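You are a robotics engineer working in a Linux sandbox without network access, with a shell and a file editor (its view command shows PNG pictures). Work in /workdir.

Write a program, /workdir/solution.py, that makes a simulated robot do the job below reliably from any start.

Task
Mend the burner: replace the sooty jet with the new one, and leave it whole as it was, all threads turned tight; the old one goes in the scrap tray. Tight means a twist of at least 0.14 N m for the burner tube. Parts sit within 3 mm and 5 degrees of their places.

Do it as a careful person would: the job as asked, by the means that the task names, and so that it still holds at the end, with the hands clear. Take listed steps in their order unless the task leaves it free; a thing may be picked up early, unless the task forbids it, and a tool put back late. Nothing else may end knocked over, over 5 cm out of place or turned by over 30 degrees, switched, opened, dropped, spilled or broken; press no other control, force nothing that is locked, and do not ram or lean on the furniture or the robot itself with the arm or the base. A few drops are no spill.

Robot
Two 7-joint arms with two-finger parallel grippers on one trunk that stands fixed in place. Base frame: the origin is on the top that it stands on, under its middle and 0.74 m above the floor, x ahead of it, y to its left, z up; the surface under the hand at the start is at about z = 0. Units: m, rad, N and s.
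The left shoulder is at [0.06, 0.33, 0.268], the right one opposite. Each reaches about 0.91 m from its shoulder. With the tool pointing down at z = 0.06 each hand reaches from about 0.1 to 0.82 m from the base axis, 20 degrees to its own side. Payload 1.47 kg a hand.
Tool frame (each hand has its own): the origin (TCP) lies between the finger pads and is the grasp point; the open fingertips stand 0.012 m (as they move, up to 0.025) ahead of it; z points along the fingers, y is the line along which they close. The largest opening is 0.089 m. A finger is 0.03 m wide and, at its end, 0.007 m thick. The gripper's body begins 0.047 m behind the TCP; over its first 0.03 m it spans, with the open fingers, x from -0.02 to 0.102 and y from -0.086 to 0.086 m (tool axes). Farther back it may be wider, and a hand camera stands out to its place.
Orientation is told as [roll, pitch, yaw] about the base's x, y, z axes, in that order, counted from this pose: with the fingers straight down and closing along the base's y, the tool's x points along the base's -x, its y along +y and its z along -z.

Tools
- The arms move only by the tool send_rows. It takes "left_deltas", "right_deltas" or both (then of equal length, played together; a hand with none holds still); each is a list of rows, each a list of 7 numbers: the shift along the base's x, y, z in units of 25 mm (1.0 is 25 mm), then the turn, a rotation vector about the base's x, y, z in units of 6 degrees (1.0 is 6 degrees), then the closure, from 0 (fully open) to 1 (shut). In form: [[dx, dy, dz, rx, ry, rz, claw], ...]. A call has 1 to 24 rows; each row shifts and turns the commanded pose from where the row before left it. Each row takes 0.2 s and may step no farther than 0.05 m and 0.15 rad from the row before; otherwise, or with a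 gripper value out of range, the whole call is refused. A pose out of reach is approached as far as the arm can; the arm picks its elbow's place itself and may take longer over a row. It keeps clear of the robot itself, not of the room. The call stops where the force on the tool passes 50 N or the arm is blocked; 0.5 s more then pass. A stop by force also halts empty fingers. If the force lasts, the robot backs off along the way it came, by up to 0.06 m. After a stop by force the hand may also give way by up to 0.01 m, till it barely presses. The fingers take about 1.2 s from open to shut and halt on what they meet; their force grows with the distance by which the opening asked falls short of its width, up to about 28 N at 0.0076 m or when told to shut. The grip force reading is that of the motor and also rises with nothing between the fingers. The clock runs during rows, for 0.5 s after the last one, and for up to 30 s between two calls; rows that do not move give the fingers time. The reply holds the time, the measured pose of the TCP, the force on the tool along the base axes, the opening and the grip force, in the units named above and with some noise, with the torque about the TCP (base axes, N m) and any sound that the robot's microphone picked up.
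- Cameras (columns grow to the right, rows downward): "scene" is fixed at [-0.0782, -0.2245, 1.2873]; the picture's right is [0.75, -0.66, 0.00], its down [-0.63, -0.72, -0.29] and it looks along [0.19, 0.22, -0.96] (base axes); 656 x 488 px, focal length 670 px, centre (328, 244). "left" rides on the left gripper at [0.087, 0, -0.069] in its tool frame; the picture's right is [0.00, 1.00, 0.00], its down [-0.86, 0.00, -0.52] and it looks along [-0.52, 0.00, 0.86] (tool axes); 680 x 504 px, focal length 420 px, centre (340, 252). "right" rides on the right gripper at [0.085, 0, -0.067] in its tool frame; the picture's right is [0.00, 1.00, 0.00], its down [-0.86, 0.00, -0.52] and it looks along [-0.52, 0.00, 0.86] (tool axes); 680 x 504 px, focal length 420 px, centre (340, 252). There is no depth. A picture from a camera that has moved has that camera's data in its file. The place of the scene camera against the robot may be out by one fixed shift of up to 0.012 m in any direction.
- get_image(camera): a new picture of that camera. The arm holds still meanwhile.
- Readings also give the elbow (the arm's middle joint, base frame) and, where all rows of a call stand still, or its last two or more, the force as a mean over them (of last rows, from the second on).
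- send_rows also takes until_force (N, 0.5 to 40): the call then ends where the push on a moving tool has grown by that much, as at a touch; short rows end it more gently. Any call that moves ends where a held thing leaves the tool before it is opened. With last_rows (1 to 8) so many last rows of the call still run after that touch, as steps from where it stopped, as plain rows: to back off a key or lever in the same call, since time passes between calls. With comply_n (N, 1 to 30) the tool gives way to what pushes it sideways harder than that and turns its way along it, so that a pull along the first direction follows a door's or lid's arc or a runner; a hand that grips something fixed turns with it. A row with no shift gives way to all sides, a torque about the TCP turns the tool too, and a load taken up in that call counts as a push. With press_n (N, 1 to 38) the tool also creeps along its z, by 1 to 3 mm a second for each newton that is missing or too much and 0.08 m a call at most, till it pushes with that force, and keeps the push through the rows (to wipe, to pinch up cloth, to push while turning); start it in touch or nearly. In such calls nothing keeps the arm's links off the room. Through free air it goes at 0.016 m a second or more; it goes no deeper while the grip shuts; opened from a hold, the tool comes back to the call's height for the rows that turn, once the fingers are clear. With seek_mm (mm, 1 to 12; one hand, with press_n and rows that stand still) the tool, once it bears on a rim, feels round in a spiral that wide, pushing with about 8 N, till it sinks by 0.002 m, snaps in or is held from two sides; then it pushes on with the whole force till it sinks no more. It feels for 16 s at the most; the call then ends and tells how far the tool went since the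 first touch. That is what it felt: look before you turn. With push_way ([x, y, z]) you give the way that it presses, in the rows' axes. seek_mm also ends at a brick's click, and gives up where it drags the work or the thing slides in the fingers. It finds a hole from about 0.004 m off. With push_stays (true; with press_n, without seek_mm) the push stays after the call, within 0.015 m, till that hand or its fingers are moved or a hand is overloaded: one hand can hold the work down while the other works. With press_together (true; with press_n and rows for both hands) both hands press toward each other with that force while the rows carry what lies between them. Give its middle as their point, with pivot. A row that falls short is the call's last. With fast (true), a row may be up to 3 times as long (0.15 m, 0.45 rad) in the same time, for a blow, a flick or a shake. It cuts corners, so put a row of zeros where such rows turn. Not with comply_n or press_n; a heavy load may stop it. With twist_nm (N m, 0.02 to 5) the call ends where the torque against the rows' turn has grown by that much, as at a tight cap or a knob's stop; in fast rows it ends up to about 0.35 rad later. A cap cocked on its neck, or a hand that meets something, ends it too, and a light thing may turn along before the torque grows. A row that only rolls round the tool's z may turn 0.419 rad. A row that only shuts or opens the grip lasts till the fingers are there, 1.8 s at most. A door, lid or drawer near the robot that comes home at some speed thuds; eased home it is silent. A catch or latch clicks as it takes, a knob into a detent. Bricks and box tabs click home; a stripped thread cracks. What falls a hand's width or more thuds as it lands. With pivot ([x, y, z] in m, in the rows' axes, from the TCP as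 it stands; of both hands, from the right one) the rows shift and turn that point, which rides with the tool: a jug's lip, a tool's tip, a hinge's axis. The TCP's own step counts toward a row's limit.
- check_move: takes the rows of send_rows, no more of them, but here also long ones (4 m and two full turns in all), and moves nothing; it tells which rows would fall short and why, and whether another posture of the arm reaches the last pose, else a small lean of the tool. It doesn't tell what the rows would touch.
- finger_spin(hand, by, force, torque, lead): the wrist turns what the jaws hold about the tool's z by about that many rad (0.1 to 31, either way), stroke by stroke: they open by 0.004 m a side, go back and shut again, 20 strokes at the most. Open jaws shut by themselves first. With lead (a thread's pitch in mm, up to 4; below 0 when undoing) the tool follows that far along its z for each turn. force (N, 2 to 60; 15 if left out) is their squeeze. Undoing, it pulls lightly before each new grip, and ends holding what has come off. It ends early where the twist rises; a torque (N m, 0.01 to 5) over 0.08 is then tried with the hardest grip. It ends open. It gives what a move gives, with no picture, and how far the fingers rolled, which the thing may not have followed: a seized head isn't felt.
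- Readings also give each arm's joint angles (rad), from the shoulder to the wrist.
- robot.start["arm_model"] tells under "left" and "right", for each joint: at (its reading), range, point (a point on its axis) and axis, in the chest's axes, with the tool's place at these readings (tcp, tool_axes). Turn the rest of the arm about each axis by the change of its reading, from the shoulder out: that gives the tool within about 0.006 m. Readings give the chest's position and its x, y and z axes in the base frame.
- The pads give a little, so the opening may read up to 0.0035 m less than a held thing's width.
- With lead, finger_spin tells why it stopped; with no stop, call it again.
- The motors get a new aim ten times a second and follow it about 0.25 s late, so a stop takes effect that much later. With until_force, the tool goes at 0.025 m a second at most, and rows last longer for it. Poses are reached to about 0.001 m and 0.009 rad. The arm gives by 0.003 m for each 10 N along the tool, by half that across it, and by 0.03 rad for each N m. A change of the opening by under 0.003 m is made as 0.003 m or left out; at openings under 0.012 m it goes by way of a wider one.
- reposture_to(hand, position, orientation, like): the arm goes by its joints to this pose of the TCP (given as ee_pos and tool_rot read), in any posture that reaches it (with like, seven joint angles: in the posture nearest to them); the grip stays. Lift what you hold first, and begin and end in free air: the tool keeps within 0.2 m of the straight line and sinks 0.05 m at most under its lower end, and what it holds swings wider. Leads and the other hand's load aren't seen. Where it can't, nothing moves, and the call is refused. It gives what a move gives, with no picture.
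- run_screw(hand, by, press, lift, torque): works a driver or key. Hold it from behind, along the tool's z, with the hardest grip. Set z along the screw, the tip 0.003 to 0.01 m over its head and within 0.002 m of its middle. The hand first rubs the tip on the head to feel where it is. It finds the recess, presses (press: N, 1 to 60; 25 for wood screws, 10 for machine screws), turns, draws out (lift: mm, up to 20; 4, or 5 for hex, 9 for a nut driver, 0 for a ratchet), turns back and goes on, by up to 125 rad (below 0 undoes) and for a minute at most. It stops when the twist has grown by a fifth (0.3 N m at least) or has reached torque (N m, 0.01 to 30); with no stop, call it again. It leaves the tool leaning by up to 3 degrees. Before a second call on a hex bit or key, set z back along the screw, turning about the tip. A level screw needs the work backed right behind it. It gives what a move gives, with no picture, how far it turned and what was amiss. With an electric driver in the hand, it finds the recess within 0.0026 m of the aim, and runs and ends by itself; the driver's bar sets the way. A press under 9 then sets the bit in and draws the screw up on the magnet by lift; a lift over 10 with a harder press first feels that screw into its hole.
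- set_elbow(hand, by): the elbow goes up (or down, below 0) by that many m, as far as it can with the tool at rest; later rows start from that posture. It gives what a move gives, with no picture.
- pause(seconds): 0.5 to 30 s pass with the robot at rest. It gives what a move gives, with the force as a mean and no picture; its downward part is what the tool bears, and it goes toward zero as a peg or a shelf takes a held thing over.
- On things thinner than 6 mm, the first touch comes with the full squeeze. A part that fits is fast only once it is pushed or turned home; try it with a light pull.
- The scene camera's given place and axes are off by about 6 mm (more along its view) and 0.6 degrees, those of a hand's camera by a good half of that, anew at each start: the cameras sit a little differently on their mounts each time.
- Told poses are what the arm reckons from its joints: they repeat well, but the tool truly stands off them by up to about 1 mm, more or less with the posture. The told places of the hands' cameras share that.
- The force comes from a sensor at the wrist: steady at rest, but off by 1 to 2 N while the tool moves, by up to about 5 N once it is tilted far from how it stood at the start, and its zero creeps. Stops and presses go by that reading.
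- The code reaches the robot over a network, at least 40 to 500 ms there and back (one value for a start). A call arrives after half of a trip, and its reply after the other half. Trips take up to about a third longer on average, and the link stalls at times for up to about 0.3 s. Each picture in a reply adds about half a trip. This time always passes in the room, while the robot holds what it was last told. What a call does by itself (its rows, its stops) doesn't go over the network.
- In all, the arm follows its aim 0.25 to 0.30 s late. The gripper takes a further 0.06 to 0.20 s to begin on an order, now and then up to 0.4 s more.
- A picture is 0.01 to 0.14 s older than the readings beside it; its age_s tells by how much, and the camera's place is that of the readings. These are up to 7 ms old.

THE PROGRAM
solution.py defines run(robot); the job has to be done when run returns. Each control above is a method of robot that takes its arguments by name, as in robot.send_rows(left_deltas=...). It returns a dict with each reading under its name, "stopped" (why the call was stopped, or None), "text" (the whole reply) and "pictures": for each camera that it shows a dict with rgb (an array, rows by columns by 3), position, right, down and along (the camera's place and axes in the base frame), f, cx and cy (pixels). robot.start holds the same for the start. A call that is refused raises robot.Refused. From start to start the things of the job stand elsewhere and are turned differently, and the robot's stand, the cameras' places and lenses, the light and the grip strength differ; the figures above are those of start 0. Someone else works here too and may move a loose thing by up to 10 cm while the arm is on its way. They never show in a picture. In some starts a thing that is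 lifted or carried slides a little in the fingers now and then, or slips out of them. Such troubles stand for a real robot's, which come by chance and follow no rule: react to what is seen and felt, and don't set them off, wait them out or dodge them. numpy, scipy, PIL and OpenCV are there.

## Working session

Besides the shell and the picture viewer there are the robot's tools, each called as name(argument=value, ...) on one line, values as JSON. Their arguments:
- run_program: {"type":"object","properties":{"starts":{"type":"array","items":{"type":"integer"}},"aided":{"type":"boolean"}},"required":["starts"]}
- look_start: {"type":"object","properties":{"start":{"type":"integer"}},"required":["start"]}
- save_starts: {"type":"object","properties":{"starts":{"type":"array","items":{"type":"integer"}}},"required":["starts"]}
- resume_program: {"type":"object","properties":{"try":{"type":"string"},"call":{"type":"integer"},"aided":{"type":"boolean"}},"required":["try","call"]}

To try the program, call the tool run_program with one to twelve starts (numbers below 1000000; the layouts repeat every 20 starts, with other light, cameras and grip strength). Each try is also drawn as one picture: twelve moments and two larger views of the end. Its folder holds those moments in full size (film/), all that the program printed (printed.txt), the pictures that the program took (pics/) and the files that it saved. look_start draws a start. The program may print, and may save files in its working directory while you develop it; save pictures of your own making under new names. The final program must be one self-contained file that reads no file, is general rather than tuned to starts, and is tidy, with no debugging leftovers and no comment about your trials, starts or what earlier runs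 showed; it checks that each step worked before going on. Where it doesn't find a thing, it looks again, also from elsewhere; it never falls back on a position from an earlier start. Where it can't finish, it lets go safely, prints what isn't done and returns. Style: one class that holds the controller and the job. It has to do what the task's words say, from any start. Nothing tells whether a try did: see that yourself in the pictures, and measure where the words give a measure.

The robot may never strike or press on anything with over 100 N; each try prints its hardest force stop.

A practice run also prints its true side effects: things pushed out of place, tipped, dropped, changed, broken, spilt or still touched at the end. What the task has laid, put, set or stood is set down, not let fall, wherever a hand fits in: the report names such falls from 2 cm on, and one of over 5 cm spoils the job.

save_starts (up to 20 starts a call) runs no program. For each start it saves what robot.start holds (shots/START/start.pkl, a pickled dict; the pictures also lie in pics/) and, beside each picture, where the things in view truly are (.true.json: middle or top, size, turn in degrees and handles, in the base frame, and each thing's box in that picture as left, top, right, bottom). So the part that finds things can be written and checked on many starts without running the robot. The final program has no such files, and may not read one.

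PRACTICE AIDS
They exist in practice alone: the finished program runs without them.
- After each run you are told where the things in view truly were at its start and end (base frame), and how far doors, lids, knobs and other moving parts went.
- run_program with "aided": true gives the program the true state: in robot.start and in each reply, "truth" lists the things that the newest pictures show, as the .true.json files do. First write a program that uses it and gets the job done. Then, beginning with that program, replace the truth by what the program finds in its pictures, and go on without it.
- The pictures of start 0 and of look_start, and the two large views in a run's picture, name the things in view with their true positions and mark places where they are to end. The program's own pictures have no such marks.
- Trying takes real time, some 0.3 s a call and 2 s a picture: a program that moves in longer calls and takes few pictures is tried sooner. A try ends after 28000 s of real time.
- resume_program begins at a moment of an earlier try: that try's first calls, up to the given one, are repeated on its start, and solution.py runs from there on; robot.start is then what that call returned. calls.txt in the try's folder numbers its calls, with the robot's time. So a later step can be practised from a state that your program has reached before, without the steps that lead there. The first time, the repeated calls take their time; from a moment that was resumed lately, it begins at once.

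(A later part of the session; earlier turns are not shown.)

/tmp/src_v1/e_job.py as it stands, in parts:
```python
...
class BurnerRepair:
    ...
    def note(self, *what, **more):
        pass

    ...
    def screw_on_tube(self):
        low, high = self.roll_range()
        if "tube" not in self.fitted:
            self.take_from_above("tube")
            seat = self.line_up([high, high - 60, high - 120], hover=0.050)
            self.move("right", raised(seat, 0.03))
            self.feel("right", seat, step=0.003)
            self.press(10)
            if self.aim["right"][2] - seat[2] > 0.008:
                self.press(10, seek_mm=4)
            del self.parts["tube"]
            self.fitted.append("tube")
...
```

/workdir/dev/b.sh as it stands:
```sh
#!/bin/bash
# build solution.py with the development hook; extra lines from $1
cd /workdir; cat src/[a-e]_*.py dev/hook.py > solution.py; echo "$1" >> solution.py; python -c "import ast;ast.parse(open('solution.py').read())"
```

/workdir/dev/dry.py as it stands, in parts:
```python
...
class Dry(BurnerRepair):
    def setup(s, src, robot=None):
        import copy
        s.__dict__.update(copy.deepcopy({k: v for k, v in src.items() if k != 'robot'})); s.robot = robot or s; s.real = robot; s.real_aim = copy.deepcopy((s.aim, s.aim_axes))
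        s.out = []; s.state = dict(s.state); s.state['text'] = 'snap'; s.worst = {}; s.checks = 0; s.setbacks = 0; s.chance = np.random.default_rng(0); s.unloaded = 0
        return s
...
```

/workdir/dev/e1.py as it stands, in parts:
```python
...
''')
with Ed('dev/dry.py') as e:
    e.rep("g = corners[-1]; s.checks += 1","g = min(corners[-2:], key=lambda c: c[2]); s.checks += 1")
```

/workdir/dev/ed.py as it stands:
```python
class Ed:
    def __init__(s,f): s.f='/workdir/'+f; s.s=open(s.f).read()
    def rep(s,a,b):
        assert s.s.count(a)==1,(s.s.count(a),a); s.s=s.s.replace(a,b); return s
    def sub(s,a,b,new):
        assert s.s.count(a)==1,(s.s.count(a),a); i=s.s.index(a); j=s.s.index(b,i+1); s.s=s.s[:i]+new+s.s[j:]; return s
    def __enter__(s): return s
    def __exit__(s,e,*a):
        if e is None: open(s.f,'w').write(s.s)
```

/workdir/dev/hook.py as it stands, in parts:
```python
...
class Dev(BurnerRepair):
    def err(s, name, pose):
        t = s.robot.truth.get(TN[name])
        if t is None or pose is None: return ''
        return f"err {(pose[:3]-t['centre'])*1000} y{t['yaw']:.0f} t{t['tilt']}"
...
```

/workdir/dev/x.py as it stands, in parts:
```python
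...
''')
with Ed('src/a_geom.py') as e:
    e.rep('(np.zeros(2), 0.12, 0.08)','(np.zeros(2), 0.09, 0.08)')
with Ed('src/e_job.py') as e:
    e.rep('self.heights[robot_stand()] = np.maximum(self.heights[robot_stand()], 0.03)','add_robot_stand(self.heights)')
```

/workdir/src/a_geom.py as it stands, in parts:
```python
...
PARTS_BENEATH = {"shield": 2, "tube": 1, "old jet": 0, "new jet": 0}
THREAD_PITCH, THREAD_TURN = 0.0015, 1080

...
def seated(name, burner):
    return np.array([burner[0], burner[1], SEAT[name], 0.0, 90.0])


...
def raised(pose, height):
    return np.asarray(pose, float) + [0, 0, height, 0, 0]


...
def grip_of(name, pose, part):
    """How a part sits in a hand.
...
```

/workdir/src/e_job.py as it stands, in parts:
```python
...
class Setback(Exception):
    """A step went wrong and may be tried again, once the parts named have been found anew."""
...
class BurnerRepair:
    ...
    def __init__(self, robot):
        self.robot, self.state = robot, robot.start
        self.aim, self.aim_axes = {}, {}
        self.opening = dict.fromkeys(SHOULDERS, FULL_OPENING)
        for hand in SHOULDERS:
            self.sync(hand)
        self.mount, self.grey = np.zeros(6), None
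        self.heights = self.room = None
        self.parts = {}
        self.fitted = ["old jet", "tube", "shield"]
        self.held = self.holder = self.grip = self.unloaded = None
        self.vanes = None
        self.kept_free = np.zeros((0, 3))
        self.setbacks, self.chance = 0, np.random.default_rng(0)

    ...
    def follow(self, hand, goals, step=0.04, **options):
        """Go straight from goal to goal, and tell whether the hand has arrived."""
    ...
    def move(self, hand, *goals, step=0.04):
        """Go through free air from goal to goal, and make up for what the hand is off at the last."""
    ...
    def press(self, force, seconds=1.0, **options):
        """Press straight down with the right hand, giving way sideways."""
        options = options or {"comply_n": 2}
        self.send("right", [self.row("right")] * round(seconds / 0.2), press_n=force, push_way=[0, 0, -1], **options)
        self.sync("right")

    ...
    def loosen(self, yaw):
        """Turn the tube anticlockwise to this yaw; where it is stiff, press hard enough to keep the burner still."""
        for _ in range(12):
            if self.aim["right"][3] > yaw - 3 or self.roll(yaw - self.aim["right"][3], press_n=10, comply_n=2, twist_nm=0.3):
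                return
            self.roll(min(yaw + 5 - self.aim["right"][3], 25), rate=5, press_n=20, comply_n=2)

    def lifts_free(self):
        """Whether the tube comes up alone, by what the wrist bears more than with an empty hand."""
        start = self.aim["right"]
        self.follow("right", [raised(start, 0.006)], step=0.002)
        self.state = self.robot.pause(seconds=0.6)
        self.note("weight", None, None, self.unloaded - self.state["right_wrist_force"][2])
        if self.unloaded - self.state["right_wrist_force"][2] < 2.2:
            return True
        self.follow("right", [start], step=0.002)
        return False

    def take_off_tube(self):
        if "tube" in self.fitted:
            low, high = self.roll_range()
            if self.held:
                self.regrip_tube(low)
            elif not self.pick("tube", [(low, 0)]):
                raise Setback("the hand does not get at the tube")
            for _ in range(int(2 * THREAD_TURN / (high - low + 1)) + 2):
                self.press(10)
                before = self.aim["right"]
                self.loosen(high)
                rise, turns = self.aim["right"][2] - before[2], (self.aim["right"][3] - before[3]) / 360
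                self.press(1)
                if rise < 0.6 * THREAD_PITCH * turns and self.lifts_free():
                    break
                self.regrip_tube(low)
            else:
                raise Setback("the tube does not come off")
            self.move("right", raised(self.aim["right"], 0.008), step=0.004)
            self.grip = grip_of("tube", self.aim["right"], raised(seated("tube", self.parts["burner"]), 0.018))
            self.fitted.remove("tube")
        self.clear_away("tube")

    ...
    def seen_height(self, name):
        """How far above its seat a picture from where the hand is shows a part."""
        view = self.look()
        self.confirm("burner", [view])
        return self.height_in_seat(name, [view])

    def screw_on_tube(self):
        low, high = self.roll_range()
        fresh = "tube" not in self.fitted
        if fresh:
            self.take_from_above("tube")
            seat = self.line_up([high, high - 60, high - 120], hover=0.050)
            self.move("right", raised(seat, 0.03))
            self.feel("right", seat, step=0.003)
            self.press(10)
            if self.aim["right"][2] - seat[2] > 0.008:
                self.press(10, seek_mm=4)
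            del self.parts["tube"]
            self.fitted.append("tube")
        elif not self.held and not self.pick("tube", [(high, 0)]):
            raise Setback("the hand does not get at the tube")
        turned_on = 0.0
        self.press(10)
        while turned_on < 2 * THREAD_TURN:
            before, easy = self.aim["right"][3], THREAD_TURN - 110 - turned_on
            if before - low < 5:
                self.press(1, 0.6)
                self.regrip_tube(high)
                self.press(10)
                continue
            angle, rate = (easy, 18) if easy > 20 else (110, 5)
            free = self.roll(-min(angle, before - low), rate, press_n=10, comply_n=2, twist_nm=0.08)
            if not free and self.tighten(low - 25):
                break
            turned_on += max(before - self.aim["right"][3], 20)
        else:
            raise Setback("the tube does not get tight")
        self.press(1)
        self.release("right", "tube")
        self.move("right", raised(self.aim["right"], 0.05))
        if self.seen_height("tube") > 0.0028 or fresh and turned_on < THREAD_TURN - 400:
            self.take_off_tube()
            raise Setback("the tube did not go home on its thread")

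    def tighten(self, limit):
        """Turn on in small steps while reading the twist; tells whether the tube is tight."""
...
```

```bash
cd /workdir; sed -i 's/t = s.robot.truth.get(TN\[name\])/t = s.robot.truth.get(TN.get(name))/' dev/hook.py; for s in 140 142 146; do echo == $s; sed -n '/## take_off_tube/,$p' runs/042_start$s/log.txt | grep -v "pic " | cut -c1-210 | head -34; done
```

```text
== 140
  63.7 ## take_off_tube call 46
  69.2 r n23  p=[285.2  44.1 190.7] r=[  0.2  -0.1 107. ] F=[-0.4, 0.0, 0.3] Tz=0.0 op=45.9 q7=132 
  69.2 # confirm burner [285.6  44.5  38.    0.   90. ] q=0.84 err [ 0.6 -0.5  0. ] y-90 t0
  70.3 r n1  p=[285.2  44.3 177.2] r=[  0.2  -0.1 107.1] F=[-0.2, -0.2, 0.3] Tz=0.01 op=45.9 q7=132 
  72.3 r n7 {'until_force': 3.0} p=[285.4  44.5 142.6] r=[  0.2  -0.1 107.1] F=[-0.4, -0.1, 0.2] Tz=0.02 op=45.9 q7=131 
  73.9 r n1  p=[285.5  44.2 142.9] r=[  0.2  -0.1 107.1] F=[1.1, 0.3, 0.3] Tz=0.01 op=28.8 q7=131 
  75.5 r n5 {'press_n': 10, 'comply_n': 2} p=[285.5  44.2 142.9] r=[  0.1  -0.2 107.1] F=[0.2, -0.4, 8.5] Tz=-0.01 op=28.8 q7=131 
  79.2 r n12 {'press_n': 10, 'comply_n': 2, 'twist_nm': 0.3} p=[284.6  44.6 143.6] r=[ 0.5  0.5 10.8] F=[-1.9, -0.8, 11.0] Tz=-0.03 op=28.8 q7=-133 
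  80.9 r n5 {'press_n': 1, 'comply_n': 2} p=[284.5  44.4 143.7] r=[ 0.6  0.4 10.9] F=[0.1, 2.8, 1.0] Tz=0.01 op=28.8 q7=-133 
  82.1 r n1  p=[284.8  43.8 143.2] r=[ 0.1  0.4 11. ] F=[-0.2, -0.2, 0.1] Tz=0.01 op=45.6 q7=-133 
  85.3 r n13  p=[284.7  43.3 143. ] r=[  0.4  -0.4 106.7] F=[-0.3, -0.2, 0.2] Tz=0.01 op=45.6 q7=131 
  85.3 # confirm burner [285.8  44.1  38.    0.   90. ] q=0.83 err [ 0.8 -0.9  0. ] y-90 t0
  86.2 r n1  p=[285.8  43.7 142.9] r=[  0.   -0.1 107.4] F=[-0.1, 0.1, 0.1] Tz=0.0 op=45.6 q7=131 
  87.8 r n1  p=[285.7  43.7 142.8] r=[  0.2   0.2 107.3] F=[-1.1, -0.7, 0.3] Tz=-0.01 op=28.5 q7=132 
  89.5 r n5 {'press_n': 10, 'comply_n': 2} p=[285.6  43.6 142.8] r=[  0.1   0.  107.3] F=[-0.3, 1.0, 7.5] Tz=0.01 op=28.5 q7=131 
  92.7 r n12 {'press_n': 10, 'comply_n': 2, 'twist_nm': 0.3} p=[284.8  44.4 143.8] r=[ 0.3  0.5 10.8] F=[-1.5, -2.1, 9.8] Tz=-0.03 op=28.5 q7=-132 
  94.3 r n5 {'press_n': 1, 'comply_n': 2} p=[284.7  44.4 143.8] r=[ 0.3  0.5 10.9] F=[-0.4, -0.3, 3.3] Tz=0.02 op=28.5 q7=-133 
  95.5 r n1  p=[284.6  43.5 141.9] r=[ 0.3  0.5 10.9] F=[-0.5, 0.0, 0.2] Tz=0.0 op=46.5 q7=-133 
  98.5 r n12  p=[284.2  43.  141.7] r=[  0.6  -0.6 106.9] F=[-0.4, 0.0, 0.0] Tz=0.01 op=46.5 q7=131 
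  98.5 # confirm burner [285.7  43.7  38.    0.   90. ] q=0.83 err [ 0.7 -1.3  0. ] y-90 t0
  99.5 r n1  p=[285.8  43.8 142.8] r=[ -0.3   0.3 107.1] F=[-0.5, -0.2, -0.1] Tz=0.01 op=46.5 q7=132 
 100.9 r n1  p=[285.8  43.9 142.9] r=[ -0.2   0.3 107.2] F=[-0.9, -0.1, 0.2] Tz=0.04 op=28.5 q7=132 
 102.5 r n5 {'press_n': 10, 'comply_n': 2} p=[285.8  43.9 142.9] r=[ -0.3   0.2 107.2] F=[-0.2, 1.7, 6.9] Tz=0.0 op=28.5 q7=132 
 105.7 r n12 {'press_n': 10, 'comply_n': 2, 'twist_nm': 0.3} p=[284.3  44.5 143.6] r=[ 0.1  0.  11. ] F=[-1.9, 0.4, 9.5] Tz=-0.03 op=28.5 q7=-132 
 107.3 r n5 {'press_n': 1, 'comply_n': 2} p=[284.3  44.4 143.6] r=[ 0.1  0.  10.7] F=[0.6, 1.9, 1.6] Tz=0.0 op=28.5 q7=-132 
 108.5 r n1  p=[283.7  43.  142.3] r=[ 0.1  0.5 10.7] F=[-0.3, 0.1, 0.0] Tz=0.01 op=46.5 q7=-132 
 111.6 r n12  p=[284.1  43.1 142.1] r=[  0.6  -0.2 106.9] F=[-0.3, 0.1, 0.0] Tz=0.01 op=46.5 q7=131 
 111.6 # confirm burner [285.7  43.8  38.    0.   90. ] q=0.81 err [ 0.7 -1.2  0. ] y-90 t0
 112.5 r n1  p=[284.9  43.6 143. ] r=[  0.   -0.2 107.2] F=[-0.2, 0.0, 0.0] Tz=0.01 op=46.5 q7=132 
 113.3 r n1  p=[286.1  44.3 143.1] r=[ -0.4   0.1 106.7] F=[-0.4, -0.1, -0.1] Tz=0.01 op=46.5 q7=133 
 114.7 r n1  p=[285.7  44.3 142.6] r=[ -0.3   0.1 106.7] F=[-2.7, -0.9, 0.9] Tz=0.02 op=28.8 q7=133 
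 116.3 r n5 {'press_n': 10, 'comply_n': 2} p=[285.7  44.3 142.6] r=[ -0.3   0.2 106.7] F=[-2.1, -0.8, 8.3] Tz=0.02 op=28.8 q7=133 
 119.7 r n13 {'press_n': 10, 'comply_n': 2, 'twist_nm': 0.3} p=[284.8  44.6 143.4] r=[ 0.1  0.1 11.1] F=[-2.7, -1.3, 11.7] Tz=-0.03 op=28.8 q7=-132 
 121.3 r n5 {'press_n': 1, 'comply_n': 2} p=[284.7  44.4 143.4] r=[ 0.2  0.1 11.1] F=[-0.5, 2.9, 2.3] Tz=0.01 op=28.8 q7=-132 
== 142
  69.0 ## take_off_tube call 46
  74.9 r n24  p=[234.9  95.9 190.4] r=[  0.1  -0.4 115.3] F=[0.0, -0.5, -0.4] Tz=-0.02 op=46.4 q7=94 
  74.9 # confirm burner [236.   95.4  38.    0.   90. ] q=0.83 err [1.  0.4 0. ] y-90 t0
  76.0 r n1  p=[236.8  96.7 176.8] r=[  0.   -0.4 115.5] F=[0.7, -0.1, -0.3] Tz=-0.01 op=46.4 q7=93 
  76.9 r n1  p=[236.1  95.6 176.5] r=[ -0.2   0.2 115.5] F=[0.2, 0.2, -0.6] Tz=-0.01 op=46.4 q7=93 
  78.9 r n7 {'until_force': 3.0} p=[235.4  95.4 142.4] r=[ -0.2   0.2 115.5] F=[0.2, 0.1, -0.6] Tz=0.0 op=46.4 q7=94 
  80.4 r n1  p=[235.   95.1 142.1] r=[ -0.1   0.2 115.5] F=[-1.1, -0.6, 0.0] Tz=-0.02 op=28.5 q7=94 
  82.0 r n5 {'press_n': 10, 'comply_n': 2} p=[235.   95.1 142.1] r=[ -0.1   0.1 115.5] F=[-0.1, 1.0, 7.7] Tz=0.01 op=28.5 q7=94 
  85.8 r n13 {'press_n': 10, 'comply_n': 2, 'twist_nm': 0.3} p=[235.   94.9 142.9] r=[ 0.6  0.3 19.5] F=[1.0, 2.4, 9.4] Tz=-0.04 op=28.5 q7=-140 
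  87.5 r n5 {'press_n': 1, 'comply_n': 2} p=[235.   94.9 142.9] r=[ 0.5  0.4 20. ] F=[0.1, 1.8, 3.2] Tz=-0.01 op=28.5 q7=-140 
  89.2 r n1  p=[235.   94.9 142.8] r=[ 0.5  0.4 20. ] F=[0.2, 0.0, -0.5] Tz=-0.01 op=46.4 q7=-140 
  92.4 r n13  p=[234.7  93.4 140.6] r=[  0.1  -0.5 115.2] F=[-0.1, -0.3, -0.1] Tz=0.0 op=46.4 q7=93 
  92.4 # confirm burner [235.9  95.7  38.    0.   90. ] q=0.81 err [0.9 0.7 0. ] y-90 t0
  93.6 r n1  p=[235.2  95.8 142.9] r=[  0.2   0.  115.9] F=[-0.2, 0.1, -0.4] Tz=-0.01 op=46.4 q7=94 
  95.0 r n1  p=[234.8  95.7 142.8] r=[  0.2   0.  116. ] F=[-1.1, -0.7, 0.1] Tz=0.01 op=28.9 q7=94 
  96.7 r n5 {'press_n': 10, 'comply_n': 2} p=[234.7  95.7 142.8] r=[  0.1  -0.1 115.9] F=[-0.3, 1.0, 8.4] Tz=-0.02 op=28.9 q7=94 
 100.0 r n12 {'press_n': 10, 'comply_n': 2, 'twist_nm': 0.3} p=[235.6  94.8 143.4] r=[ 0.8  0.6 19.4] F=[3.3, 2.6, 9.2] Tz=-0.04 op=28.9 q7=-140 
 101.6 r n5 {'press_n': 1, 'comply_n': 2} p=[235.7  95.  143.4] r=[ 0.7  0.8 19.4] F=[2.1, 2.2, 2.1] Tz=-0.03 op=28.9 q7=-141 
 103.1 r n4  p=[234.2  93.  145. ] r=[-0.3  1.2 19.7] F=[0.3, 0.2, -8.3] Tz=-0.01 op=28.9 q7=-140 
 104.3 r n0 {'seconds': 0.6} p=[234.7  93.7 145.5] r=[-0.2  1.1 19.7] F=[0.4, 0.2, -8.3] Tz=-0.01 op=28.9 q7=-140 
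== 146
  75.9 ## take_off_tube call 81
  80.2 r n14  p=[335.4 145.6 190.9] r=[   0.2   -0.3 -156. ] F=[0.1, -0.1, 0.1] Tz=0.0 op=46.0 q7=39 
  80.2 # confirm burner [335.  145.3  38.    0.   90. ] q=0.80 err [-0.   0.3  0. ] y-90 t0
  81.7 r n1  p=[336.  144.5 176.7] r=[   0.2   -0.2 -156.1] F=[0.3, 0.1, 0.0] Tz=0.0 op=46.4 q7=39 
  82.6 r n1  p=[334.  146.1 176.5] r=[   0.     0.2 -156.1] F=[0.0, 0.0, -0.1] Tz=0.01 op=46.0 q7=40 
  84.7 r n7 {'until_force': 3.0} p=[334.5 145.9 142. ] r=[   0.     0.2 -156.1] F=[0.4, 0.1, 0.0] Tz=0.0 op=46.0 q7=40 
  86.2 r n1  p=[335.1 144.9 142.1] r=[   0.1    0.2 -156.3] F=[0.7, -2.4, 0.5] Tz=-0.03 op=28.3 q7=40 
  88.0 r n5 {'press_n': 10, 'comply_n': 2} p=[335.1 144.8 142.1] r=[   0.     0.3 -156.2] F=[1.0, 1.2, 7.0] Tz=0.0 op=28.3 q7=40 
  90.8 r n8 {'press_n': 10, 'comply_n': 2, 'twist_nm': 0.3} p=[334.9 144.8 142.6] r=[ 0.2 -0.8 11.8] F=[-0.9, -2.6, 11.0] Tz=-0.01 op=28.3 q7=-118 
  92.5 r n5 {'press_n': 1, 'comply_n': 2} p=[334.8 144.8 142.8] r=[ 0.3 -0.8 11.8] F=[1.6, 3.1, 1.3] Tz=0.01 op=28.3 q7=-118 
  93.8 r n1  p=[334.5 142.7 140.6] r=[-0.1 -0.4 11.8] F=[0.3, -0.1, -0.4] Tz=0.0 op=46.4 q7=-119 
  96.2 r n8  p=[335.1 142.8 140.7] r=[   0.2    0.1 -156.1] F=[0.5, -0.1, -0.1] Tz=0.0 op=46.4 q7=40 
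  96.2 # confirm burner [335.  145.6  38.    0.   90. ] q=0.83 err [-0.   0.6  0. ] y-90 t0
  97.4 r n1  p=[334.4 145.5 142.5] r=[   0.2    0.1 -155.7] F=[0.3, -0.1, -0.1] Tz=-0.01 op=46.4 q7=40 
  99.1 r n1  p=[334.9 145.  142.6] r=[   0.1    0.  -155.8] F=[1.0, -2.6, 0.7] Tz=-0.01 op=28.9 q7=40 
 100.9 r n5 {'press_n': 10, 'comply_n': 2} p=[334.9 145.  142.6] r=[   0.     0.1 -155.8] F=[0.6, -1.3, 8.1] Tz=0.01 op=28.9 q7=40 
 103.3 r n8 {'press_n': 10, 'comply_n': 2, 'twist_nm': 0.3} p=[335.3 145.1 143.1] r=[ 0.3 -0.5 11.9] F=[1.5, -0.6, 10.2] Tz=-0.03 op=28.9 q7=-118 
 105.0 r n5 {'press_n': 1, 'comply_n': 2} p=[335.2 144.9 143.4] r=[ 0.3 -0.5 12. ] F=[0.2, 0.8, 2.5] Tz=-0.01 op=28.9 q7=-118 
 106.3 r n1  p=[335.4 143.7 141.2] r=[ 0.3 -0.5 12. ] F=[0.5, 0.2, 0.0] Tz=0.0 op=45.6 q7=-118 
 108.7 r n8  p=[334.1 144.4 141.7] r=[  -0.4    0.8 -156.1] F=[0.2, -0.4, 0.1] Tz=0.0 op=45.6 q7=41 
 108.7 # confirm burner [334.9 145.6  38.    0.   90. ] q=0.82 err [-0.1  0.6  0. ] y-90 t0
 109.9 r n1  p=[335.2 144.7 142.1] r=[   0.    -0.1 -156.1] F=[0.5, -0.1, 0.0] Tz=0.0 op=45.6 q7=41 
 110.8 r n1  p=[335.  146.3 142.2] r=[   0.    -0.1 -156.1] F=[0.4, -0.2, 0.2] Tz=0.0 op=45.6 q7=41 
 112.4 r n1  p=[335.5 145.1 142.1] r=[   0.    -0.1 -156.1] F=[0.4, -1.5, 0.2] Tz=0.0 op=28.3 q7=41 
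 114.1 r n5 {'press_n': 10, 'comply_n': 2} p=[335.5 145.1 142.1] r=[   0.     0.  -156.1] F=[0.4, -2.1, 8.2] Tz=-0.01 op=28.3 q7=41 
 116.5 r n8 {'press_n': 10, 'comply_n': 2, 'twist_nm': 0.3} p=[334.4 144.9 142.8] r=[ 0.2 -0.3 12. ] F=[-0.7, -3.0, 10.8] Tz=-0.04 op=28.3 q7=-118 
 118.3 r n5 {'press_n': 1, 'comply_n': 2} p=[334.3 144.7 142.8] r=[ 0.3 -0.3 12. ] F=[0.7, 1.8, 2.5] Tz=-0.02 op=28.3 q7=-118 
 119.6 r n1  p=[334.5 143.4 140.7] r=[ 0.3 -0.3 12. ] F=[0.3, -0.1, 0.1] Tz=0.0 op=46.4 q7=-118 
 122.0 r n8  p=[334.6 143.4 140.9] r=[  -0.4    0.1 -156.4] F=[0.1, -0.8, 0.2] Tz=0.0 op=46.4 q7=41 
 122.0 # confirm burner [334.6 145.8  38.    0.   90. ] q=0.83 err [-0.4  0.8  0. ] y-90 t0
 123.3 r n1  p=[334.5 145.2 142.5] r=[   0.1    0.3 -155.7] F=[0.4, -0.4, 0.0] Tz=-0.01 op=46.4 q7=41 
 124.9 r n1  p=[334.7 145.  142.9] r=[   0.2    0.3 -155.8] F=[0.8, -3.1, 0.8] Tz=-0.02 op=28.3 q7=41 
 126.6 r n5 {'press_n': 10, 'comply_n': 2} p=[334.7 145.  142.9] r=[   0.1    0.3 -155.7] F=[-0.2, -1.4, 8.3] Tz=-0.02 op=28.3 q7=41 
 129.0 r n8 {'press_n': 10, 'comply_n': 2, 'twist_nm': 0.3} p=[334.9 145.2 143.3] r=[ 0.1 -0.6 11.6] F=[1.5, -0.5, 9.4] Tz=-0.03 op=28.3 q7=-117 
```

```bash
cd /workdir; for s in 140 153; do sed -n '/## take_off_tube/,$p' runs/042_start$s/log.txt | grep -E "twist_nm|seconds|#!" | cut -c1-210; done; python - <<'E'
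import sys; sys.path.insert(0,'dev')
from ed import Ed
with Ed('src/e_job.py') as e:
    e.rep('''        self.vanes = None
''','''        self.vanes, self.screwed_on = None, THREAD_TURN
''')
    e.rep('''            for _ in range(int(2 * THREAD_TURN / (high - low + 1)) + 2):
                self.press(10)
                before = self.aim["right"]
                self.loosen(high)
                rise, turns = self.aim["right"][2] - before[2], (self.aim["right"][3] - before[3]) / 360
                self.press(1)
                if rise < 0.6 * THREAD_PITCH * turns and self.lifts_free():
                    break
''','''            for _ in range(int(2 * THREAD_TURN / (high - low + 1)) + 2):
                self.press(10)
                before = self.aim["right"][3]
                self.loosen(high)
                self.screwed_on -= self.aim["right"][3] - before
                self.press(1)
                if self.screwed_on < -30 and self.lifts_free():
                    break
''')
    e.rep('''        fresh = "tube" not in self.fitted
        if fresh:
''','''        if "tube" not in self.fitted:
''')
    e.rep('''            self.fitted.append("tube")
        elif''','''            self.fitted.append("tube")
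            self.screwed_on = 0.0
        elif''')
    e.rep('''        turned_on = 0.0
        self.press(10)
        while turned_on < 2 * THREAD_TURN:
            before, easy = self.aim["right"][3], THREAD_TURN - 110 - turned_on
''','''        self.press(10)
        for _ in range(int(3 * THREAD_TURN / (high - low + 1)) + 24):
            before, easy = self.aim["right"][3], THREAD_TURN - 110 - self.screwed_on
''')
    e.rep('''            if not free and self.tighten(low - 25):
                break
            turned_on += max(before - self.aim["right"][3], 20)
        else:
            raise Setback("the tube does not get tight")
''','''            tight = not free and self.tighten(low - 25)
            self.screwed_on = min(self.screwed_on + before - self.aim["right"][3], THREAD_TURN)
            if tight:
                break
''')
    e.rep('''        if self.seen_height("tube") > 0.0028 or fresh and turned_on < THREAD_TURN - 400:''','''        if not tight or self.seen_height("tube") > 0.0028 or self.screwed_on < THREAD_TURN - 400:''')
with Ed('src/a_geom.py') as e:
    e.rep('THREAD_PITCH, THREAD_TURN = 0.0015, 1080','THREAD_TURN = 1080')
with Ed('dev/dry.py') as e:
    e.rep("s.unloaded = 0","s.unloaded = 0; s.screwed_on = src.get('screwed_on', 1080)")
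E
grep -n THREAD_PITCH src/* dev/*.py; grep -n "def screw_on_tube" -A40 src/e_job.py
```

```text
  79.2 r n12 {'press_n': 10, 'comply_n': 2, 'twist_nm': 0.3} p=[284.6  44.6 143.6] r=[ 0.5  0.5 10.8] F=[-1.9, -0.8, 11.0] Tz=-0.03 op=28.8 q7=-133 
  92.7 r n12 {'press_n': 10, 'comply_n': 2, 'twist_nm': 0.3} p=[284.8  44.4 143.8] r=[ 0.3  0.5 10.8] F=[-1.5, -2.1, 9.8] Tz=-0.03 op=28.5 q7=-132 
 105.7 r n12 {'press_n': 10, 'comply_n': 2, 'twist_nm': 0.3} p=[284.3  44.5 143.6] r=[ 0.1  0.  11. ] F=[-1.9, 0.4, 9.5] Tz=-0.03 op=28.5 q7=-132 
 119.7 r n13 {'press_n': 10, 'comply_n': 2, 'twist_nm': 0.3} p=[284.8  44.6 143.4] r=[ 0.1  0.1 11.1] F=[-2.7, -1.3, 11.7] Tz=-0.03 op=28.8 q7=-132 
 132.9 r n12 {'press_n': 10, 'comply_n': 2, 'twist_nm': 0.3} p=[284.8  44.  142.6] r=[ 0.3  0.5 10.8] F=[-2.8, -0.9, 10.8] Tz=-0.02 op=28.5 q7=-132 
 137.1 r n0 {'seconds': 0.6} p=[284.3  43.2 146.4] r=[ 0.   0.2 10.9] F=[0.7, 3.1, -2.3] Tz=0.01 op=28.5 q7=-132 
  96.6 r n8 {'press_n': 10, 'comply_n': 2, 'twist_nm': 0.3} p=[234.1 144.8 143.7] r=[ 0.2 -0.3 21.8] F=[-2.2, -3.9, 12.3] Tz=-0.01 op=28.5 q7=-123 
 111.0 r n8 {'press_n': 10, 'comply_n': 2, 'twist_nm': 0.3} p=[233.9 145.  143.1] r=[ 0.2 -0.5 21.6] F=[-1.0, -4.1, 10.9] Tz=-0.02 op=28.8 q7=-122 
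 123.4 r n8 {'press_n': 10, 'comply_n': 2, 'twist_nm': 0.3} p=[234.1 145.  143. ] r=[ 0.1 -0.6 22. ] F=[-0.7, -3.2, 9.8] Tz=-0.03 op=28.8 q7=-121 
 136.1 r n8 {'press_n': 10, 'comply_n': 2, 'twist_nm': 0.3} p=[234.5 145.1 143.3] r=[ 0.2 -0.2 21.8] F=[-1.8, -3.0, 10.5] Tz=-0.04 op=28.5 q7=-121 
 148.7 r n8 {'press_n': 10, 'comply_n': 2, 'twist_nm': 0.3} p=[234.6 145.3 142.8] r=[ 0.2  0.  21.9] F=[-1.3, -1.2, 9.4] Tz=-0.03 op=28.8 q7=-120 
 161.6 r n8 {'press_n': 10, 'comply_n': 2, 'twist_nm': 0.3} p=[234.2 145.  143.2] r=[ 0.1 -0.3 21.7] F=[-1.3, -1.5, 11.0] Tz=-0.02 op=28.5 q7=-120 
 174.1 r n8 {'press_n': 10, 'comply_n': 2, 'twist_nm': 0.3} p=[234.3 145.2 143.5] r=[ 0.3  0.2 21.6] F=[-1.5, -1.5, 10.6] Tz=0.01 op=28.5 q7=-119 
 186.7 r n8 {'press_n': 10, 'comply_n': 2, 'twist_nm': 0.3} p=[233.9 145.4 141.9] r=[-0.1 -0.2 21.3] F=[-1.1, -2.8, 10.6] Tz=-0.02 op=28.8 q7=-118 
 191.3 r n0 {'seconds': 0.6} p=[234.  144.  146.4] r=[ 0.1  0.1 21.4] F=[-0.8, 1.0, -1.7] Tz=0.01 op=28.8 q7=-119 
849:    def screw_on_tube(self):
850-        low, high = self.roll_range()
851-        if "tube" not in self.fitted:
852-            self.take_from_above("tube")
853-            seat = self.line_up([high, high - 60, high - 120], hover=0.050)
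854-            self.move("right", raised(seat, 0.03))
855-            self.feel("right", seat, step=0.003)
856-            self.press(10)
857-            if self.aim["right"][2] - seat[2] > 0.008:
858-                self.press(10, seek_mm=4)
859-            del self.parts["tube"]
860-            self.fitted.append("tube")
861-            self.screwed_on = 0.0
862-        elif not self.held and not self.pick("tube", [(high, 0)]):
863-            raise Setback("the hand does not get at the tube")
864-        self.press(10)
865-        for _ in range(int(3 * THREAD_TURN / (high - low + 1)) + 24):
866-            before, easy = self.aim["right"][3], THREAD_TURN - 110 - self.screwed_on
867-            if before - low < 5:
868-                self.press(1, 0.6)
869-                self.regrip_tube(high)
870-                self.press(10)
871-                continue
872-            angle, rate = (easy, 18) if easy > 20 else (110, 5)
873-            free = self.roll(-min(angle, before - low), rate, press_n=10, comply_n=2, twist_nm=0.08)
874-            tight = not free and self.tighten(low - 25)
875-            self.screwed_on = min(self.screwed_on + before - self.aim["right"][3], THREAD_TURN)
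876-            if tight:
877-                break
878-        self.press(1)
879-        self.release("right", "tube")
880-        self.move("right", raised(self.aim["right"], 0.05))
881-        if not tight or self.seen_height("tube") > 0.0028 or self.screwed_on < THREAD_TURN - 400:
882-            self.take_off_tube()
883-            raise Setback("the tube did not go home on its thread")
884-
885-    def tighten(self, limit):
886-        """Turn on in small steps while reading the twist; tells whether the tube is tight."""
887-        torques = [0.0]
888-        while len(torques) < 14 and self.aim["right"][3] > limit:
889-            self.roll(-3, press_n=10, comply_n=2)
```

```bash
cd /workdir; python - <<'E'
import sys; sys.path.insert(0,'dev')
from ed import Ed
with Ed('src/e_job.py') as e:
    e.sub('''        start = self.aim["right"]
        self.follow("right", [raised(start, 0.006)]''','''    def take_off_tube''','''        start = self.aim["right"]
        for height in (0.006, 0.016):
            self.follow("right", [raised(start, height)], step=0.003)
            self.state = self.robot.pause(seconds=0.5)
            self.note("weight", None, None, self.unloaded - self.state["right_wrist_force"][2])
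            if self.unloaded - self.state["right_wrist_force"][2] > 5.5:
                self.follow("right", [start], step=0.002)
                return False
        return True

''')
    e.rep('''            self.move("right", raised(self.aim["right"], 0.008), step=0.004)
            self.grip = grip_of("tube", self.aim["right"], raised(seated("tube", self.parts["burner"]), 0.018))''','''            self.grip = grip_of("tube", self.aim["right"], raised(seated("tube", self.parts["burner"]), 0.020))''')
E
dev/b.sh ""
```

```text
(no output)
```

run_program(starts=[140,142,146,153], aided=true)

```text
start 140: the program ran to its end; ended at 427 s after 286 calls; force stops 0; side effects: none; picture: runs/043_start140/film.png
truly, at the start (base frame, m): wind shield middle [0.285, 0.045, 0.109], turned -90.0 degrees; new jet middle [0.113, -0.131, 0.006], turned -45.0 degrees; burner tube middle [0.285, 0.045, 0.104], turned -90.0 degrees; scrap tray top [0.215, 0.205, 0.004], turned -90.0 degrees; small gas can middle [0.265, -0.235, 0.07], turned -90.0 degrees; bench burner middle [0.285, 0.045, 0.038], turned -90.0 degrees; burner leaflet middle [0.538, 0.105, 0.133], turned -84.0 degrees; scrap tray middle [0.215, 0.205, 0.009], turned -90.0 degrees; thumbtack middle [0.195, -0.355, 0.016], turned -90.0 degrees; refill leaflet middle [0.564, -0.445, 0.133], turned -90.0 degrees
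truly, at the end (base frame, m): wind shield middle [0.282, 0.035, 0.109], turned -91.0 degrees; burner tube middle [0.282, 0.036, 0.104], turned 140.0 degrees; sooty jet middle [0.21, 0.23, 0.01], turned 38.0 degrees; scrap tray top [0.215, 0.206, 0.004], turned -90.0 degrees; bench burner middle [0.282, 0.036, 0.038], turned -89.0 degrees; burner leaflet middle [0.538, 0.105, 0.133], turned -84.0 degrees; scrap tray middle [0.215, 0.206, 0.009], turned -90.0 degrees; small gas can middle [0.265, -0.235, 0.07], turned -90.0 degrees
Setback: the shield is not where it was.
The burner is mended.
t 427.1

start 142: the program ran to its end; ended at 236 s after 237 calls; force stops 0; side effects: none; picture: runs/043_start142/film.png
truly, at the start (base frame, m): wind shield middle [0.235, 0.095, 0.109], turned -90.0 degrees; new jet middle [0.245, 0.173, 0.006], turned 110.0 degrees; burner tube middle [0.235, 0.095, 0.104], turned -90.0 degrees; scrap tray top [0.165, 0.255, 0.004], turned -90.0 degrees; burner leaflet middle [0.487, 0.201, 0.133], turned -95.0 degrees; bench burner middle [0.235, 0.095, 0.038], turned -90.0 degrees; small gas can middle [0.215, -0.185, 0.07], turned -90.0 degrees
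truly, at the end (base frame, m): wind shield middle [0.161, 0.031, 0.051], turned -115.0 degrees; new jet middle [0.245, 0.173, 0.006], turned 110.0 degrees; burner tube middle [0.348, 0.08, 0.04], turned 123.0 degrees; sooty jet middle [0.23, -0.09, 0.015], turned 36.0 degrees; scrap tray top [0.165, 0.255, 0.004], turned -90.0 degrees; small gas can middle [0.215, -0.185, 0.07], turned -90.0 degrees; bench burner middle [0.236, 0.094, 0.038], turned -90.0 degrees; thumbtack middle [0.145, -0.265, 0.016], turned -90.0 degrees; thumbtack middle [0.145, -0.305, 0.016], turned -90.0 degrees; thumbtack middle [0.145, -0.345, 0.016], turned -90.0 degrees; middling adapter nozzle middle [0.145, -0.39, 0.02], turned -90.0 degrees
Setback: the hand does not get at the tray.
Setback: the hand does not get at the tray.
Setback: the hand does not get at the tray.
Setback: the hand does not get at the tray.
Setback: the hand does not get at the tray.
Setback: the hand does not get at the tray.
Setback: the hand does not get at the tray.
Setback: the hand does not get at the tray.
Setback: the hand does not get at the tray.
Setback: the hand does not get at the tray.
Setback: the hand does not get at the tray.
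Setback: the hand does not get at the tray.
Not done: put the sooty jet in the scrap tray; fit the new jet; screw the burner tube on tight; put the wind shield back.
t 235.5

start 146: the program ran to its end; ended at 279 s after 245 calls; force stops 0; side effects: none; picture: runs/043_start146/film.png
truly, at the start (base frame, m): wind shield middle [0.335, 0.145, 0.109], turned -90.0 degrees; new jet middle [0.066, 0.158, 0.006], turned 38.0 degrees; burner tube middle [0.335, 0.145, 0.104], turned -90.0 degrees; scrap tray top [0.265, 0.305, 0.004], turned -90.0 degrees; burner leaflet middle [0.509, 0.117, 0.133], turned -89.0 degrees; small gas can middle [0.315, -0.135, 0.07], turned -90.0 degrees; bench burner middle [0.335, 0.145, 0.038], turned -90.0 degrees; scrap tray middle [0.265, 0.305, 0.009], turned -90.0 degrees; thumbtack middle [0.245, -0.215, 0.016], turned -90.0 degrees
truly, at the end (base frame, m): wind shield middle [0.22, 0.11, 0.051], turned -90.0 degrees; new jet middle [0.099, 0.149, 0.006], turned 15.0 degrees; sooty jet middle [0.248, 0.319, 0.01], turned -164.0 degrees; scrap tray top [0.265, 0.305, 0.004], turned -90.0 degrees; bench burner middle [0.335, 0.145, 0.038], turned -90.0 degrees; scrap tray middle [0.265, 0.305, 0.009], turned -90.0 degrees; small gas can middle [0.315, -0.135, 0.07], turned -90.0 degrees; burner leaflet middle [0.509, 0.117, 0.133], turned -89.0 degrees; thumbtack middle [0.245, -0.215, 0.016], turned -90.0 degrees
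Setback: the right hand did not get where it was sent.
Setback: the right hand did not get where it was sent.
Setback: the right hand did not get where it was sent.
Setback: the right hand did not get where it was sent.
Setback: the right hand did not get where it was sent.
Setback: the right hand did not get where it was sent.
Setback: the right hand did not get where it was sent.
Setback: the right hand did not get where it was sent.
Setback: the right hand did not get where it was sent.
Setback: the right hand did not get where it was sent.
Setback: the right hand did not get where it was sent.
Setback: the right hand did not get where it was sent.
Not done: fit the new jet; screw the burner tube on tight; put the wind shield back.
t 278.9

start 153: the program ran to its end; ended at 449 s after 281 calls; force stops 0; side effects: none; picture: runs/043_start153/film.png
truly, at the start (base frame, m): wind shield middle [0.235, 0.145, 0.109], turned -90.0 degrees; new jet middle [0.274, -0.005, 0.006], turned 81.0 degrees; burner tube middle [0.235, 0.145, 0.104], turned -90.0 degrees; scrap tray top [0.091, 0.091, 0.004], turned 80.0 degrees; burner leaflet middle [0.433, 0.249, 0.133], turned -100.0 degrees; bench burner middle [0.235, 0.145, 0.038], turned -90.0 degrees; small gas can middle [0.215, -0.135, 0.07], turned -90.0 degrees
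truly, at the end (base frame, m): wind shield middle [0.236, 0.144, 0.109], turned -89.0 degrees; burner tube middle [0.236, 0.144, 0.104], turned 13.0 degrees; sooty jet middle [0.075, 0.08, 0.01], turned -77.0 degrees; scrap tray top [0.091, 0.091, 0.004], turned 80.0 degrees; bench burner middle [0.236, 0.144, 0.038], turned -90.0 degrees; burner leaflet middle [0.433, 0.249, 0.133], turned -100.0 degrees; scrap tray middle [0.091, 0.091, 0.009], turned 80.0 degrees; small gas can middle [0.215, -0.135, 0.07], turned -90.0 degrees
The burner is mended.
t 449.4
```

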